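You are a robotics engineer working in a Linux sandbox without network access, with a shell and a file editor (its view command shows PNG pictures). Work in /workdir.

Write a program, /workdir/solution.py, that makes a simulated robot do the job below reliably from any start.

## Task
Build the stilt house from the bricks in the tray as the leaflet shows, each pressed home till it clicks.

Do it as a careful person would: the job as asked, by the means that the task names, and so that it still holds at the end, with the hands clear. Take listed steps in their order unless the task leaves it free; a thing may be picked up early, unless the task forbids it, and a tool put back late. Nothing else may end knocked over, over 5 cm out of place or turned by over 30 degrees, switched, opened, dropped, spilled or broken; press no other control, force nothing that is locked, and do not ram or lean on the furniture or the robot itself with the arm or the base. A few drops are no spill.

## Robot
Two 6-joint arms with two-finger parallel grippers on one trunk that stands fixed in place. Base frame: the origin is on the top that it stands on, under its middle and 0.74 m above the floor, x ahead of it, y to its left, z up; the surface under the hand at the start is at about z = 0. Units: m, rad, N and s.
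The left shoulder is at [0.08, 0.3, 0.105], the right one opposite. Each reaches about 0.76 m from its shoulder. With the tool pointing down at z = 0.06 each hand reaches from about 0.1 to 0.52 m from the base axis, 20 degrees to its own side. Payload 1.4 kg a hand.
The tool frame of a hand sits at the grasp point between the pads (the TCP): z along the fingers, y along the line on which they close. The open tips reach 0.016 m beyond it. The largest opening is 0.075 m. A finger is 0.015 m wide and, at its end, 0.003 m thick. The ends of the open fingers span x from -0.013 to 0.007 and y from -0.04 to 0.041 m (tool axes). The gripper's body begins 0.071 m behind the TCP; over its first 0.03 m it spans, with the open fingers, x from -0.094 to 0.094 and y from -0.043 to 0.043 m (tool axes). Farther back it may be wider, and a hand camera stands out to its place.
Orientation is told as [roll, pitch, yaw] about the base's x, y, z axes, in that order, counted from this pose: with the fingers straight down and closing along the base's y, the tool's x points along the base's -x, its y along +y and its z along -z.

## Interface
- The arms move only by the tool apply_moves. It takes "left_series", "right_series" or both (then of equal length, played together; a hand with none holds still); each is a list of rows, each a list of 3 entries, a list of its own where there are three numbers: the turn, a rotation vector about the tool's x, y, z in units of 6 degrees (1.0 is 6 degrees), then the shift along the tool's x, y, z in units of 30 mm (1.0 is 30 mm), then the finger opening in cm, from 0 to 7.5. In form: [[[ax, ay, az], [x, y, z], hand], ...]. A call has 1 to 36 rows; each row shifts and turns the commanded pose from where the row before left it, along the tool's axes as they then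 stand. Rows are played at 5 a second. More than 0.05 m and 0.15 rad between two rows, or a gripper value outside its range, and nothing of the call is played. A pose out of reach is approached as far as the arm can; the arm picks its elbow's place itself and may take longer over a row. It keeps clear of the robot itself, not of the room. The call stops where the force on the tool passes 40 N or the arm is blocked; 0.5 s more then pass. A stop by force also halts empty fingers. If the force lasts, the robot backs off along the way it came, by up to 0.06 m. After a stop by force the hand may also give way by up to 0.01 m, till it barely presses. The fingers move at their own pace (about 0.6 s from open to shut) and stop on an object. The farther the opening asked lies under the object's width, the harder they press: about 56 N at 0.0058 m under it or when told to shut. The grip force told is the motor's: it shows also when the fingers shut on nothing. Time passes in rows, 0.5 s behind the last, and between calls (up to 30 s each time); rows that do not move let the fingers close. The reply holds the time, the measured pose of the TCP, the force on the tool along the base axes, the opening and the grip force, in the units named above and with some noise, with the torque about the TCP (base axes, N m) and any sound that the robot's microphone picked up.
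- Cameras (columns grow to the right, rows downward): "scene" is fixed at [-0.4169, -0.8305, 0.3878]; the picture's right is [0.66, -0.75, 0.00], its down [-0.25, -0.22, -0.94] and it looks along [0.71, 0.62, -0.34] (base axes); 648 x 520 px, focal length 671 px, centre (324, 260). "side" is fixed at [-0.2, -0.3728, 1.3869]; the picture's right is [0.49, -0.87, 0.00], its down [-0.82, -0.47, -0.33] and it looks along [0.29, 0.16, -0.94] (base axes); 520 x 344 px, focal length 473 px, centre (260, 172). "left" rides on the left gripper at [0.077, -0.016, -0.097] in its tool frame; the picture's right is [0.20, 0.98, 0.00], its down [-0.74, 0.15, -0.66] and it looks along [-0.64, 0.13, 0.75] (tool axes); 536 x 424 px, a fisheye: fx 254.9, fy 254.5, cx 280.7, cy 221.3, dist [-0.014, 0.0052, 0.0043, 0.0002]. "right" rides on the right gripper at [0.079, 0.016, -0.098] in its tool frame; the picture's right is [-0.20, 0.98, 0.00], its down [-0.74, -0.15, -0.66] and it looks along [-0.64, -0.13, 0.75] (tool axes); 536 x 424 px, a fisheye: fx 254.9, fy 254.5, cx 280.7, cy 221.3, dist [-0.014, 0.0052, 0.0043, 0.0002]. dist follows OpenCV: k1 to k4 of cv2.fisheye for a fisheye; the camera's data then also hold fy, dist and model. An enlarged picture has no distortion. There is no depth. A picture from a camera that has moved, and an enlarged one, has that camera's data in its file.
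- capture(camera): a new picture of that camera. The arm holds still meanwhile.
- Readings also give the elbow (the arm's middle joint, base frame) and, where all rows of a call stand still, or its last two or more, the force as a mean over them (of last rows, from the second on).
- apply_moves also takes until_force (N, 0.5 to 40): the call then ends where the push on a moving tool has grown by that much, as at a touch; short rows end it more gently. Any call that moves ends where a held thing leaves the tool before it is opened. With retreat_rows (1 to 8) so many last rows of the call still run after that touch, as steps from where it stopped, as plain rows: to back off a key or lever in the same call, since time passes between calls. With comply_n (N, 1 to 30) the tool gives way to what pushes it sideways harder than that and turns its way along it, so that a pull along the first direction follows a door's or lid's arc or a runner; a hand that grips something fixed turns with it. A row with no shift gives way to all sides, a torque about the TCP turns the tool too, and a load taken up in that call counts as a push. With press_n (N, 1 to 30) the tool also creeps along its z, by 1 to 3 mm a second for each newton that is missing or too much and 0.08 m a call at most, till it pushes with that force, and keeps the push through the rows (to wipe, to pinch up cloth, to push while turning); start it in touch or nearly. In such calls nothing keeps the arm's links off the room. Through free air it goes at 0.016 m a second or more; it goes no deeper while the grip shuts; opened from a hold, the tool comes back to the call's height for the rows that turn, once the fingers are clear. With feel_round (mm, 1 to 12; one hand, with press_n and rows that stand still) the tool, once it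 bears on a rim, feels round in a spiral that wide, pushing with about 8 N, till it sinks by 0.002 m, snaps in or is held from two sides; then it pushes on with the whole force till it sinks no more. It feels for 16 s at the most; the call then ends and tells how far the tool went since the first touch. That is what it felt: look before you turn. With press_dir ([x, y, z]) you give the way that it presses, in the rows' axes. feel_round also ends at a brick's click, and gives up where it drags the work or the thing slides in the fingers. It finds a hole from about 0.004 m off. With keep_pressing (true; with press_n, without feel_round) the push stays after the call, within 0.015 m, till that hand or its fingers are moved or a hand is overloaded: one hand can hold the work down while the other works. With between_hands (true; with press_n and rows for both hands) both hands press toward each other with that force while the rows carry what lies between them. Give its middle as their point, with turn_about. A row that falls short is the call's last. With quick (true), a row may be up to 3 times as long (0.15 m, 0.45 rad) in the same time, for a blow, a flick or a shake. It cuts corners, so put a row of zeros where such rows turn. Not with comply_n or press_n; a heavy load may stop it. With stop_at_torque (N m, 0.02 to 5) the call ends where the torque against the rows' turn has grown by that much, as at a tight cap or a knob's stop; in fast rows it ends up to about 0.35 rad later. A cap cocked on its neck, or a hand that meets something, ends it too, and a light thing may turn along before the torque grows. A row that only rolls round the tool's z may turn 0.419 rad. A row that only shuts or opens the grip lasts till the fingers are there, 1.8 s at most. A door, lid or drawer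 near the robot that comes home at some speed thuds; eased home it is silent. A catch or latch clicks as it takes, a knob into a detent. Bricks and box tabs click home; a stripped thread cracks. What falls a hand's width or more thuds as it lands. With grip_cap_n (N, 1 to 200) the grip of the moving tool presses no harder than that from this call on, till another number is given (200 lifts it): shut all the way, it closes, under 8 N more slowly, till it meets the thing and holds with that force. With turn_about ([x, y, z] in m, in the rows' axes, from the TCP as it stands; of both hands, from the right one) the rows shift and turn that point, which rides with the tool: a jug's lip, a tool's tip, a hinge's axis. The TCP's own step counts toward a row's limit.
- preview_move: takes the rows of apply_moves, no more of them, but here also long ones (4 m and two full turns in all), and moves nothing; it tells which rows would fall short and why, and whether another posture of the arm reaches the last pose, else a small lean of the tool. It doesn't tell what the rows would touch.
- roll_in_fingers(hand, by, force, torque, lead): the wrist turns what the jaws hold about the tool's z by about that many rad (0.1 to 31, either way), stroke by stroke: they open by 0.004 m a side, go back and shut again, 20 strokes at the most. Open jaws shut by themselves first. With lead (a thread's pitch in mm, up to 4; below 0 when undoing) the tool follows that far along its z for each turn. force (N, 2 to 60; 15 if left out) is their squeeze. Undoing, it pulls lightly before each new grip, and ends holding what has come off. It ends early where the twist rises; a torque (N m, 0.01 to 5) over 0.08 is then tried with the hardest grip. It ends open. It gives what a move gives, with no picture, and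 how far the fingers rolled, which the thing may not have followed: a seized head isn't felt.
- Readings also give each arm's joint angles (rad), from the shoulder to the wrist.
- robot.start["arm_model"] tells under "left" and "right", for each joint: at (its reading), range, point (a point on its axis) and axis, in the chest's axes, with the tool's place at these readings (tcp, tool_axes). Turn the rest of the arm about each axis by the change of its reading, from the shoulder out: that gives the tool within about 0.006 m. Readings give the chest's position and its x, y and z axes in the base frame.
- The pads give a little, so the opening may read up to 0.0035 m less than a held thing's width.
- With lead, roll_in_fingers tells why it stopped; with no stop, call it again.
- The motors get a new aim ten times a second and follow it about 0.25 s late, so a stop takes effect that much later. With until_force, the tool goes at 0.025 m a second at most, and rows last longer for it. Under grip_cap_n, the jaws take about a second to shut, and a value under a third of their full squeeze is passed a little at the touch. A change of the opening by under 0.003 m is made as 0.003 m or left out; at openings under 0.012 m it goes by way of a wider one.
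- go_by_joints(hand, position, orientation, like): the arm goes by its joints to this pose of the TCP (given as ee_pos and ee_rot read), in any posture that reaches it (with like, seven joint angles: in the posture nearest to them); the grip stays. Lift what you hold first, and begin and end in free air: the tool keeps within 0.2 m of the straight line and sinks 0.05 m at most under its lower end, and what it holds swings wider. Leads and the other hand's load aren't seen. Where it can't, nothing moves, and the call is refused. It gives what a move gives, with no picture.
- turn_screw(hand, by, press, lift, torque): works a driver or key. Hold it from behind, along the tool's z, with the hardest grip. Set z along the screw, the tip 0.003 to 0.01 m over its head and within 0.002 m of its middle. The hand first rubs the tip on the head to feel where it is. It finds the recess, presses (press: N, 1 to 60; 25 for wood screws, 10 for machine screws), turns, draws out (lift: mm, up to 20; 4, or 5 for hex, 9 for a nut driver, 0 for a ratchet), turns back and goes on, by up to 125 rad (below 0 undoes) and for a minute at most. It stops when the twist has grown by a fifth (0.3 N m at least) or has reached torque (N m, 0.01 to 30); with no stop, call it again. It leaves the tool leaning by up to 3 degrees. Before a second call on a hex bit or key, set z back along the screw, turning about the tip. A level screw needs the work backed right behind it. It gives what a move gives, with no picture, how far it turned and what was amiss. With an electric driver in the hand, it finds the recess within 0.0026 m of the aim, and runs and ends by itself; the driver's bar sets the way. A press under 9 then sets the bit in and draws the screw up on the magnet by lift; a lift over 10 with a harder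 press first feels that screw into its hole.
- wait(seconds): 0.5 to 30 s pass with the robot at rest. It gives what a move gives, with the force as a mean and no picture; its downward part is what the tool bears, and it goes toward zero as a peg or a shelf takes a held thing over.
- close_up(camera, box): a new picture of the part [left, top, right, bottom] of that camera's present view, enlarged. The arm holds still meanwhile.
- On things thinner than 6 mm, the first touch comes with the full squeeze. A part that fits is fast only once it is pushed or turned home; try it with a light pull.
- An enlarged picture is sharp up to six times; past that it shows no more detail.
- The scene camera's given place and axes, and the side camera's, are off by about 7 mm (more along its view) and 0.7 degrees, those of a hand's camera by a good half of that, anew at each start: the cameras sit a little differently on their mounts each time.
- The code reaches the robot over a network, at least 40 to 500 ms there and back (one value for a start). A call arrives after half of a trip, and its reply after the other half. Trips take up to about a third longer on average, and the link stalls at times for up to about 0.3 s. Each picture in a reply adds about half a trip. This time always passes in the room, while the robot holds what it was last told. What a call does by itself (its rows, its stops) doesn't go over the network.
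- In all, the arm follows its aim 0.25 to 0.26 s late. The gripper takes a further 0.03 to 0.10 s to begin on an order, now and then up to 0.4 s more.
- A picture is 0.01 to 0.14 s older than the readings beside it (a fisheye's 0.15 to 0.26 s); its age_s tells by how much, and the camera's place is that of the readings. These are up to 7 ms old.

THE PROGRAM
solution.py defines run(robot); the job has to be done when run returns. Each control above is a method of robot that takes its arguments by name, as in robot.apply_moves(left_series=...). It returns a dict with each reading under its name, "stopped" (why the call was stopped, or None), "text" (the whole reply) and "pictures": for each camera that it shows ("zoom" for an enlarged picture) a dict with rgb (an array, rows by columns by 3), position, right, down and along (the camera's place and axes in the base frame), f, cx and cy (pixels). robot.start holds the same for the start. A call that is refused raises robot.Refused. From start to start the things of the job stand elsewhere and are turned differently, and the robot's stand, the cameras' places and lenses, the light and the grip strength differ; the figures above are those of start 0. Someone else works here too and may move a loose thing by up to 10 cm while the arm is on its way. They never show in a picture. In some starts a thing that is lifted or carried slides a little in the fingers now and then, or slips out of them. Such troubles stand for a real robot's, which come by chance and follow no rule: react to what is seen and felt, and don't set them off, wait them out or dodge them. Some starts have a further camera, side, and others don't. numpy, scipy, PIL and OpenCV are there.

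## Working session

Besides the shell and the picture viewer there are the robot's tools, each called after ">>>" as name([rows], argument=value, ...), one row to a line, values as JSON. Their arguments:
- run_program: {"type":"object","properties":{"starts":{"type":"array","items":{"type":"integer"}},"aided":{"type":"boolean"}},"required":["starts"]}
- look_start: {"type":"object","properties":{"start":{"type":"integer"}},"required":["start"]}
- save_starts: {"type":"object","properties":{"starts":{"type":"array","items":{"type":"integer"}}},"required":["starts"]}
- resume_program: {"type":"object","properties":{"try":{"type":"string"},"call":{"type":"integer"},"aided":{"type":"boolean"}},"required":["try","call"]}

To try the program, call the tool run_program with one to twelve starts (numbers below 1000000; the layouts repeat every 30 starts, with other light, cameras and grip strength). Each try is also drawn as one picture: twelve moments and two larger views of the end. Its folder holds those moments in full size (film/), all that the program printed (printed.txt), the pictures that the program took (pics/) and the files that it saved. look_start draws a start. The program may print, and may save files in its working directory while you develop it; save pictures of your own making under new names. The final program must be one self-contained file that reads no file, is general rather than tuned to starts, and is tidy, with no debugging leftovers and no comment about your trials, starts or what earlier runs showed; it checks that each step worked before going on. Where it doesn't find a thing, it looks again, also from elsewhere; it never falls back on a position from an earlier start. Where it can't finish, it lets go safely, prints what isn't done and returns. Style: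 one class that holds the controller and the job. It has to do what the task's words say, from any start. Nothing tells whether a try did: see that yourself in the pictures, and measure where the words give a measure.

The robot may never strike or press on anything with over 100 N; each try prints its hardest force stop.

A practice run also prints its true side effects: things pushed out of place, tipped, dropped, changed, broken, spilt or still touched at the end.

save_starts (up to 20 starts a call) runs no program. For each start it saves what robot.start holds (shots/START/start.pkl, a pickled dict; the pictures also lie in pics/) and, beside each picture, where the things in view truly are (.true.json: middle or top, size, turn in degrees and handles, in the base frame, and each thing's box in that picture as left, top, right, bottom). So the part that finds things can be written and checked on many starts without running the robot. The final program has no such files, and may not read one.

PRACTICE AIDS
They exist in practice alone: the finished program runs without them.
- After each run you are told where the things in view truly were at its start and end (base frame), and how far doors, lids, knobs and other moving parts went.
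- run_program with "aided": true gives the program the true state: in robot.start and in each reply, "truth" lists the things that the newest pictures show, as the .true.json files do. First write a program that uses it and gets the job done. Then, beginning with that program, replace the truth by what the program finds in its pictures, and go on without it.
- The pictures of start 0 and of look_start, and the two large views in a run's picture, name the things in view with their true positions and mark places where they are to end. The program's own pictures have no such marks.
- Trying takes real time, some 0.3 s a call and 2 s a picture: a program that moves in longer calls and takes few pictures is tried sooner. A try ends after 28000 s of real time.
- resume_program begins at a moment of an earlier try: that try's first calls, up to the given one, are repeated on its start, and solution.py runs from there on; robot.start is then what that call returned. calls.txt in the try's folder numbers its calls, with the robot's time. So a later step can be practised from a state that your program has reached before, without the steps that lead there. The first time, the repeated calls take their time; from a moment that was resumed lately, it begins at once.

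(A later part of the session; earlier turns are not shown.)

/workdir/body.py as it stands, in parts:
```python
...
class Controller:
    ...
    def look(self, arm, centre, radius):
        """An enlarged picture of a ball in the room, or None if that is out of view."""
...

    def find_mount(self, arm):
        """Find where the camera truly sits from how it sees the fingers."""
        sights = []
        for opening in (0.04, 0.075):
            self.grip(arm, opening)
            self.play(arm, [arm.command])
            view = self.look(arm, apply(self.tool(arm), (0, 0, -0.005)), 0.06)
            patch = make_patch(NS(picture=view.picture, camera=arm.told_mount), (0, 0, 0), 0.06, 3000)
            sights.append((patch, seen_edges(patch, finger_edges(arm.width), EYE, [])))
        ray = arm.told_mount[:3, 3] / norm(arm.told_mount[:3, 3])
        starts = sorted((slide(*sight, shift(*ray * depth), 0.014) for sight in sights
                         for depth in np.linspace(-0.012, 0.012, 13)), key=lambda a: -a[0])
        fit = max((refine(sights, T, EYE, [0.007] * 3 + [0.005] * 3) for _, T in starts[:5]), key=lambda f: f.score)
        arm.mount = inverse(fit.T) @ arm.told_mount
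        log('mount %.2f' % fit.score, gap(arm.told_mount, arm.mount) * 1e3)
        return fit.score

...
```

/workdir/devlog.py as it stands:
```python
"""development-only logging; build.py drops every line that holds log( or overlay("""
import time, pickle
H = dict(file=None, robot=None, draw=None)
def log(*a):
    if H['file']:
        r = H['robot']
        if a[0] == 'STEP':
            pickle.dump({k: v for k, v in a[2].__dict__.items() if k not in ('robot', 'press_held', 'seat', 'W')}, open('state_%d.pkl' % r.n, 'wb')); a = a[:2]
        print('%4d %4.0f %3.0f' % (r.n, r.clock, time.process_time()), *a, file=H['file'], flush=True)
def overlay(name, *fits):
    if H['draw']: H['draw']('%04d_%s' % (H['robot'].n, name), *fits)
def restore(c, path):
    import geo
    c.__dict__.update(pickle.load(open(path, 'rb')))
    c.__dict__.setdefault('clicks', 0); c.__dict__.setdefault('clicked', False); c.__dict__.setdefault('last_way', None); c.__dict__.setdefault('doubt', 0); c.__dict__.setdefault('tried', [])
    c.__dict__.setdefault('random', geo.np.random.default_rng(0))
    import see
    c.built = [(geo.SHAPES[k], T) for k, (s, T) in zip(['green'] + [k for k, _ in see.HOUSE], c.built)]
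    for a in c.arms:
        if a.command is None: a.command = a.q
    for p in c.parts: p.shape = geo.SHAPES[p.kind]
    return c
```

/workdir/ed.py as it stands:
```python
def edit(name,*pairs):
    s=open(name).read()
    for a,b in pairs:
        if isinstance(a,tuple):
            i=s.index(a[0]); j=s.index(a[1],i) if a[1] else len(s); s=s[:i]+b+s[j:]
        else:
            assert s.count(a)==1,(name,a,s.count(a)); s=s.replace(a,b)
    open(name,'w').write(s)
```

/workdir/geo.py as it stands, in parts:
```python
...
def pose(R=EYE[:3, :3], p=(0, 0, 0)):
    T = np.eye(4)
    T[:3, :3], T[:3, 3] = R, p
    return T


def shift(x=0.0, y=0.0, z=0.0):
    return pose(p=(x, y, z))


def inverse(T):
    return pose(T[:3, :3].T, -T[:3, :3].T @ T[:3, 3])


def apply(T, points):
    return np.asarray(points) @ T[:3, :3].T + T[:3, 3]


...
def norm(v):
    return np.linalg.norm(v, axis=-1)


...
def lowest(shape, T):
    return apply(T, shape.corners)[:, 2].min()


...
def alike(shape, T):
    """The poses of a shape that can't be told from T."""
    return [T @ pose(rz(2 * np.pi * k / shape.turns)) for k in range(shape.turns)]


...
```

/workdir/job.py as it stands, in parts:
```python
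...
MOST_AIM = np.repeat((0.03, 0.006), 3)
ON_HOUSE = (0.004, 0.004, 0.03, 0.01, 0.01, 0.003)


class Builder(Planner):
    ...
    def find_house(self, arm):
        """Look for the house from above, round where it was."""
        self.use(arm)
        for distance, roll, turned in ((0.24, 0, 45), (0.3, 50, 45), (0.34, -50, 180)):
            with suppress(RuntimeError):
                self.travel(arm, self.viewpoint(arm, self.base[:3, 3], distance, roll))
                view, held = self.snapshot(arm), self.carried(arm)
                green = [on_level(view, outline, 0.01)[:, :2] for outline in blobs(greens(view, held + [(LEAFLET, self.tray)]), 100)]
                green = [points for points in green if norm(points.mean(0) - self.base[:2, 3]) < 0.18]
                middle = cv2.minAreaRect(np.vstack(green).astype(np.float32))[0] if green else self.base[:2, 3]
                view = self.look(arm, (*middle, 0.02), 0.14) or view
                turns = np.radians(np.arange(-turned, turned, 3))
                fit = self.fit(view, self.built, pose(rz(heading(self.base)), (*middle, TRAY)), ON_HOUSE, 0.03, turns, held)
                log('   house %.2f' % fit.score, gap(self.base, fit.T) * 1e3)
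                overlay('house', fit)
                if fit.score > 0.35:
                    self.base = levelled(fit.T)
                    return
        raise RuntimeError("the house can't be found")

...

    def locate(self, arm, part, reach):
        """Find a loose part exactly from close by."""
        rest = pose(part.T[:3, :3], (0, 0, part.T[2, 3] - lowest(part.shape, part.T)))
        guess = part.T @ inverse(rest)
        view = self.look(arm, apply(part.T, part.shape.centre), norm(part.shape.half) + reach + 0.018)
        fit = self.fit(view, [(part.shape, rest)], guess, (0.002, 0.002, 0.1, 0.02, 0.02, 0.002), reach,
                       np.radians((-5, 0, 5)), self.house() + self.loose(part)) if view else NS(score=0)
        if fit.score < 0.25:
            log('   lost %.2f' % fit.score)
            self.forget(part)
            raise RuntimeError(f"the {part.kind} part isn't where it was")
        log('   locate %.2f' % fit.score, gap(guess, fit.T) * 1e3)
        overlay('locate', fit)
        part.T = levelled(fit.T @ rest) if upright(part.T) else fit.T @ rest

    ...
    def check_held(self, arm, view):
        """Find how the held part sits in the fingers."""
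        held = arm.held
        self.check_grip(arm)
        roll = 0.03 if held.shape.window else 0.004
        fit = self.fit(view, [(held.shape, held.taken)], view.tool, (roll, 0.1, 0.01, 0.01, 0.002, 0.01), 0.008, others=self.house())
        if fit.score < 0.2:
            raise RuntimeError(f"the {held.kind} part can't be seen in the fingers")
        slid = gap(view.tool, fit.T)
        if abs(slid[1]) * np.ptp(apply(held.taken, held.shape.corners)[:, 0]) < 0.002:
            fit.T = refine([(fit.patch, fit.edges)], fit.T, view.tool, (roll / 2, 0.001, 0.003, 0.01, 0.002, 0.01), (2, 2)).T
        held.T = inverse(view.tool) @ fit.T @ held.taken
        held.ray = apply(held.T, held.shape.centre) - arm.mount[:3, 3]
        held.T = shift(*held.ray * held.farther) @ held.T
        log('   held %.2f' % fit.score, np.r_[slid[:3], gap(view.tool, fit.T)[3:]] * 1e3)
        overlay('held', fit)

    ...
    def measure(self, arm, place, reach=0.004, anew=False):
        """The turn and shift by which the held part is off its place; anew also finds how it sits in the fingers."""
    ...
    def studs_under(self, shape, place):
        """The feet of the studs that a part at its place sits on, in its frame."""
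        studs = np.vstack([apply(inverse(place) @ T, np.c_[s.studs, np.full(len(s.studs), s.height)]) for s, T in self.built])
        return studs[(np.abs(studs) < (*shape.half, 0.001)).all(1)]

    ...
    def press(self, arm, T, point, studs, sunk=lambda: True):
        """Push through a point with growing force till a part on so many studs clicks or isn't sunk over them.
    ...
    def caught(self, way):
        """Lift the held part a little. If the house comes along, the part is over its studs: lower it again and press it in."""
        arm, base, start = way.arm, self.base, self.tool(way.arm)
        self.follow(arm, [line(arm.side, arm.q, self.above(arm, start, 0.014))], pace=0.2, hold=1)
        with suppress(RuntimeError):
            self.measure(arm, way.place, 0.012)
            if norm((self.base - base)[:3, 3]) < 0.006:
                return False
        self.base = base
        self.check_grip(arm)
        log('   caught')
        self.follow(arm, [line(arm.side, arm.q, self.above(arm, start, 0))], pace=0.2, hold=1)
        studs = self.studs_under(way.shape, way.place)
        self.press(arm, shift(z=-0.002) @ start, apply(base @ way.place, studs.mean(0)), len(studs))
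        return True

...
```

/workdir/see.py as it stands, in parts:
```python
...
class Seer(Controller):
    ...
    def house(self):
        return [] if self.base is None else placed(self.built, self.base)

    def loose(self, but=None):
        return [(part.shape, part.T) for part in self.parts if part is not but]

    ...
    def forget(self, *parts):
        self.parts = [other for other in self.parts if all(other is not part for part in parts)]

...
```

View /workdir/v/a.jpg

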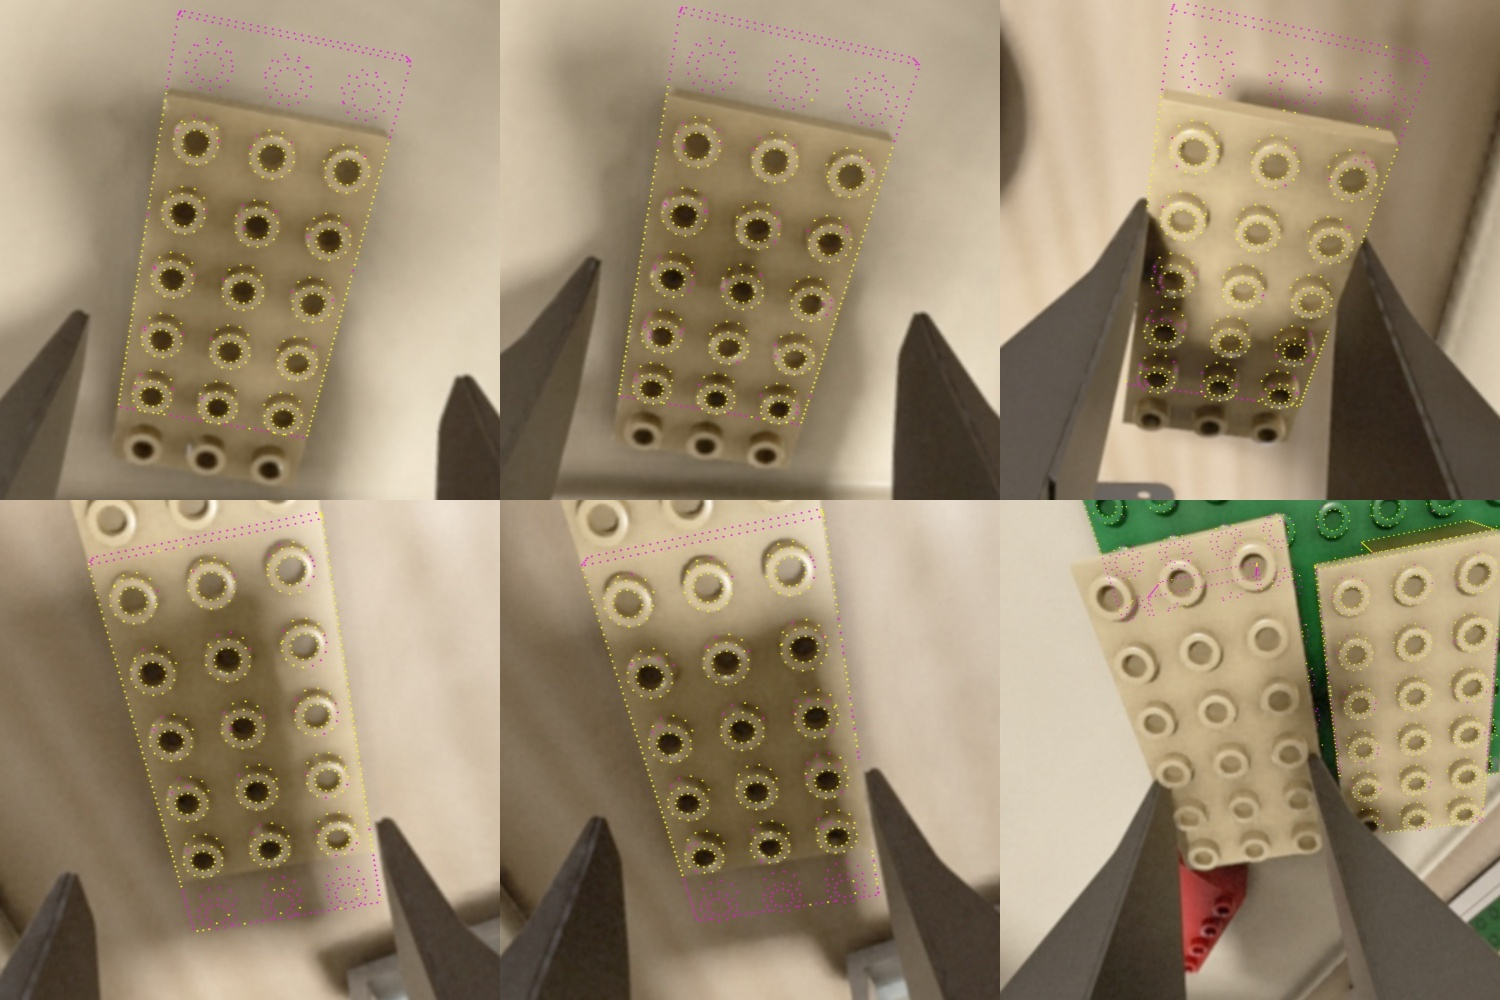

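```bash
cd /workdir && python3 - <<'E'
from ed import edit
edit('body.py',
("    def find_mount(",'''    def best_row(self, view, pieces, fit, spread, others):
        """The best of a fit and those that are a row of studs aside from it, which look much alike."""
        axes = PITCH * (fit.T @ pieces[0][1])[:3, :2].T
        aside = max((self.fit(view, pieces, shift(*step) @ fit.T, spread, 0.002, others=others) for step in (*axes, *-axes)),
                    key=lambda other: other.score)
        log('   rows %.2f %.2f' % (fit.score, aside.score), fit.count, aside.count)
        return aside if aside.score > 1.08 * fit.score and aside.count > 0.8 * fit.count else fit

    def find_mount('''))
edit('job.py',
(("    def locate(","        log('   locate"),'''    def locate(self, arm, part, reach):
        """Find a loose part exactly from close by."""
        rest = pose(part.T[:3, :3], (0, 0, part.T[2, 3] - lowest(part.shape, part.T)))
        guess, pieces, others = part.T @ inverse(rest), [(part.shape, rest)], self.house() + self.loose(part)
        view = self.look(arm, apply(part.T, part.shape.centre), norm(part.shape.half) + reach + 0.018)
        fit = view and self.fit(view, pieces, guess, ON_FLOOR, reach, np.radians((-5, 0, 5)), others)
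        if fit and reach > 0.012:
            fit = self.best_row(view, pieces, fit, ON_FLOOR, others)
        if not fit or fit.score < 0.25:
            self.forget(part)
            raise RuntimeError(f"the {part.kind} part isn't where it was")
'''),
("ON_HOUSE = (0.004, 0.004, 0.03, 0.01, 0.01, 0.003)","ON_HOUSE = (0.004, 0.004, 0.03, 0.01, 0.01, 0.003)\nON_FLOOR = (0.002, 0.002, 0.1, 0.02, 0.02, 0.002)"),
("""        fit = self.fit(view, [(held.shape, held.taken)], view.tool, (roll, 0.1, 0.01, 0.01, 0.002, 0.01), 0.008, others=self.house())
""","""        pieces, spread = [(held.shape, held.taken)], (roll, 0.1, 0.01, 0.01, 0.002, 0.01)
        fit = self.fit(view, pieces, view.tool, spread, 0.008, others=self.house())
        if held.shape.height == PLATE:
            fit = self.best_row(view, pieces, fit, spread, self.house())
"""),
("""                log('   house %.2f' % fit.score""","""                fit = self.best_row(view, self.built, fit, ON_HOUSE, held)
                log('   house %.2f' % fit.score"""),
("""        studs = self.studs_under(way.shape, way.place)
        self.press(arm, shift(z=-0.002) @ start""","""        slid = self.measure(arm, way.place, 0.008) - gap(base @ way.place, start @ arm.held.T)
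        if norm(slid[3:5]) > 0.0005 or slid[5] > 0.0007:
            return False
        studs = self.studs_under(way.shape, way.place)
        self.press(arm, shift(z=-0.002) @ start"""))
E
python3 -c "import job"; sed -n '/def check_held/,/def let_go/p' job.py
```

```text
    def check_held(self, arm, view):
        """Find how the held part sits in the fingers."""
        held = arm.held
        self.check_grip(arm)
        roll = 0.03 if held.shape.window else 0.004
        pieces, spread = [(held.shape, held.taken)], (roll, 0.1, 0.01, 0.01, 0.002, 0.01)
        fit = self.fit(view, pieces, view.tool, spread, 0.008, others=self.house())
        if held.shape.height == PLATE:
            fit = self.best_row(view, pieces, fit, spread, self.house())
        if fit.score < 0.2:
            raise RuntimeError(f"the {held.kind} part can't be seen in the fingers")
        slid = gap(view.tool, fit.T)
        if abs(slid[1]) * np.ptp(apply(held.taken, held.shape.corners)[:, 0]) < 0.002:
            fit.T = refine([(fit.patch, fit.edges)], fit.T, view.tool, (roll / 2, 0.001, 0.003, 0.01, 0.002, 0.01), (2, 2)).T
        held.T = inverse(view.tool) @ fit.T @ held.taken
        held.ray = apply(held.T, held.shape.centre) - arm.mount[:3, 3]
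        held.T = shift(*held.ray * held.farther) @ held.T
        log('   held %.2f' % fit.score, np.r_[slid[:3], gap(view.tool, fit.T)[3:]] * 1e3)
        overlay('held', fit)

    def let_go(self, arm, opening):
```

```bash
cd /workdir && ls && wc -l *.py && cat solution.py
```

```text
__pycache__
arm.py
body.py
clicks.py
dbg.py
dev.py
devlog.py
devrun.py
ed.py
ev.sh
exp2.py
exp3.py
exp4.py
exp5.py
geo.py
heard.py
job.py
kin.py
lay.py
lg.sh
lib0.py
lv.py
mm.py
ms.sh
o1.txt
o2.txt
off.py
old19
p1.txt
p2.txt
pics
plan.py
prev2.pkl
q.py
q2.py
q3.py
q4.py
rec.py
replay.py
runs
see.py
sh.py
shots
solution.py
start0
t1.py
t10.py
t11.py
t12.py
t13.py
t14.py
t15.py
t16.py
t17.py
t18.py
t19.py
t2.py
t20.py
t21.py
t22.py
t23.py
t24.py
t25.py
t26.py
t27.py
t28.py
t29.py
t3.py
t30.out
t30.py
t31.py
t32.py
t33.py
t34.py
t35.py
t36.py
t37.py
t38.py
t39.py
t4.py
t40.py
t41.py
t42.py
t5.py
t6.py
t7.py
t8.py
t9.py
tools_sheet.py
v
vis.py
   113 arm.py
   215 body.py
    16 clicks.py
    12 dbg.py
    25 dev.py
    22 devlog.py
    25 devrun.py
     8 ed.py
    87 exp2.py
    41 exp3.py
    23 exp4.py
    17 exp5.py
   582 geo.py
     9 heard.py
   616 job.py
    30 kin.py
    24 lay.py
    55 lib0.py
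    24 lv.py
    16 mm.py
    29 off.py
   268 plan.py
     9 q.py
     8 q2.py
    14 q3.py
     5 q4.py
    19 rec.py
    39 replay.py
   103 see.py
    14 sh.py
    32 solution.py
    19 t1.py
    32 t10.py
    19 t11.py
    20 t12.py
    20 t13.py
    24 t14.py
    27 t15.py
    11 t16.py
    19 t17.py
    30 t18.py
     8 t19.py
    28 t2.py
    10 t20.py
    10 t21.py
    23 t22.py
    28 t23.py
    22 t24.py
    17 t25.py
    12 t26.py
    45 t27.py
     8 t28.py
    17 t29.py
    22 t3.py
    13 t30.py
    32 t31.py
    16 t32.py
    12 t33.py
    12 t34.py
    12 t35.py
    13 t36.py
    23 t37.py
    12 t38.py
     5 t39.py
    53 t4.py
    35 t40.py
    32 t41.py
    35 t42.py
    34 t5.py
    33 t6.py
    21 t7.py
    21 t8.py
    22 t9.py
    12 tools_sheet.py
   130 vis.py
  3549 total
import sys; sys.path.insert(0,'/workdir')
import os; os.environ['OMP_NUM_THREADS']=os.environ['OPENBLAS_NUM_THREADS']='1'
from job import *; import dev, devlog, traceback, glob, pickle
cv2.setNumThreads(1)
def state_for(start):
    c=[]
    for f in glob.glob('/workdir/runs/*/log.txt'):
        for l in open(f):
            w=l.split()
            if len(w)==5 and w[3]=='STEP' and abs(float(w[1])-start['clock'])<3:
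                p=f[:-7]+'state_%s.pkl'%w[0]
                if os.path.exists(p):
                    q=pickle.load(open(p,'rb'))['right'].q
                    c.append((round(float(norm(q-np.delete(start['right_joint angles'],2))),2),p))
    return min(c)[1]
def job(c):
    orig=c.press_held
    def ph(arm,place,level):
        log('TEST level %.1f'%(level*1e3)); return c.caught(c.W), False
    seat=c.seat
    def st(way,down): c.W=way; return seat(way,down)
    c.press_held=ph; c.seat=st
    c.go_on()
def run(robot):
    r=dev.Rec(robot); devlog.H.update(file=dev.LOG,robot=r,draw=dev.overlay)
    try:
        if robot.start['clock']>5:
            p=state_for(robot.start); log('RESUME',p)
            c=Builder.__new__(Builder); c.robot=r; job(devlog.restore(c,p))
        else: Builder(r).build()
    except BaseException: log(traceback.format_exc())
    log('END')
```

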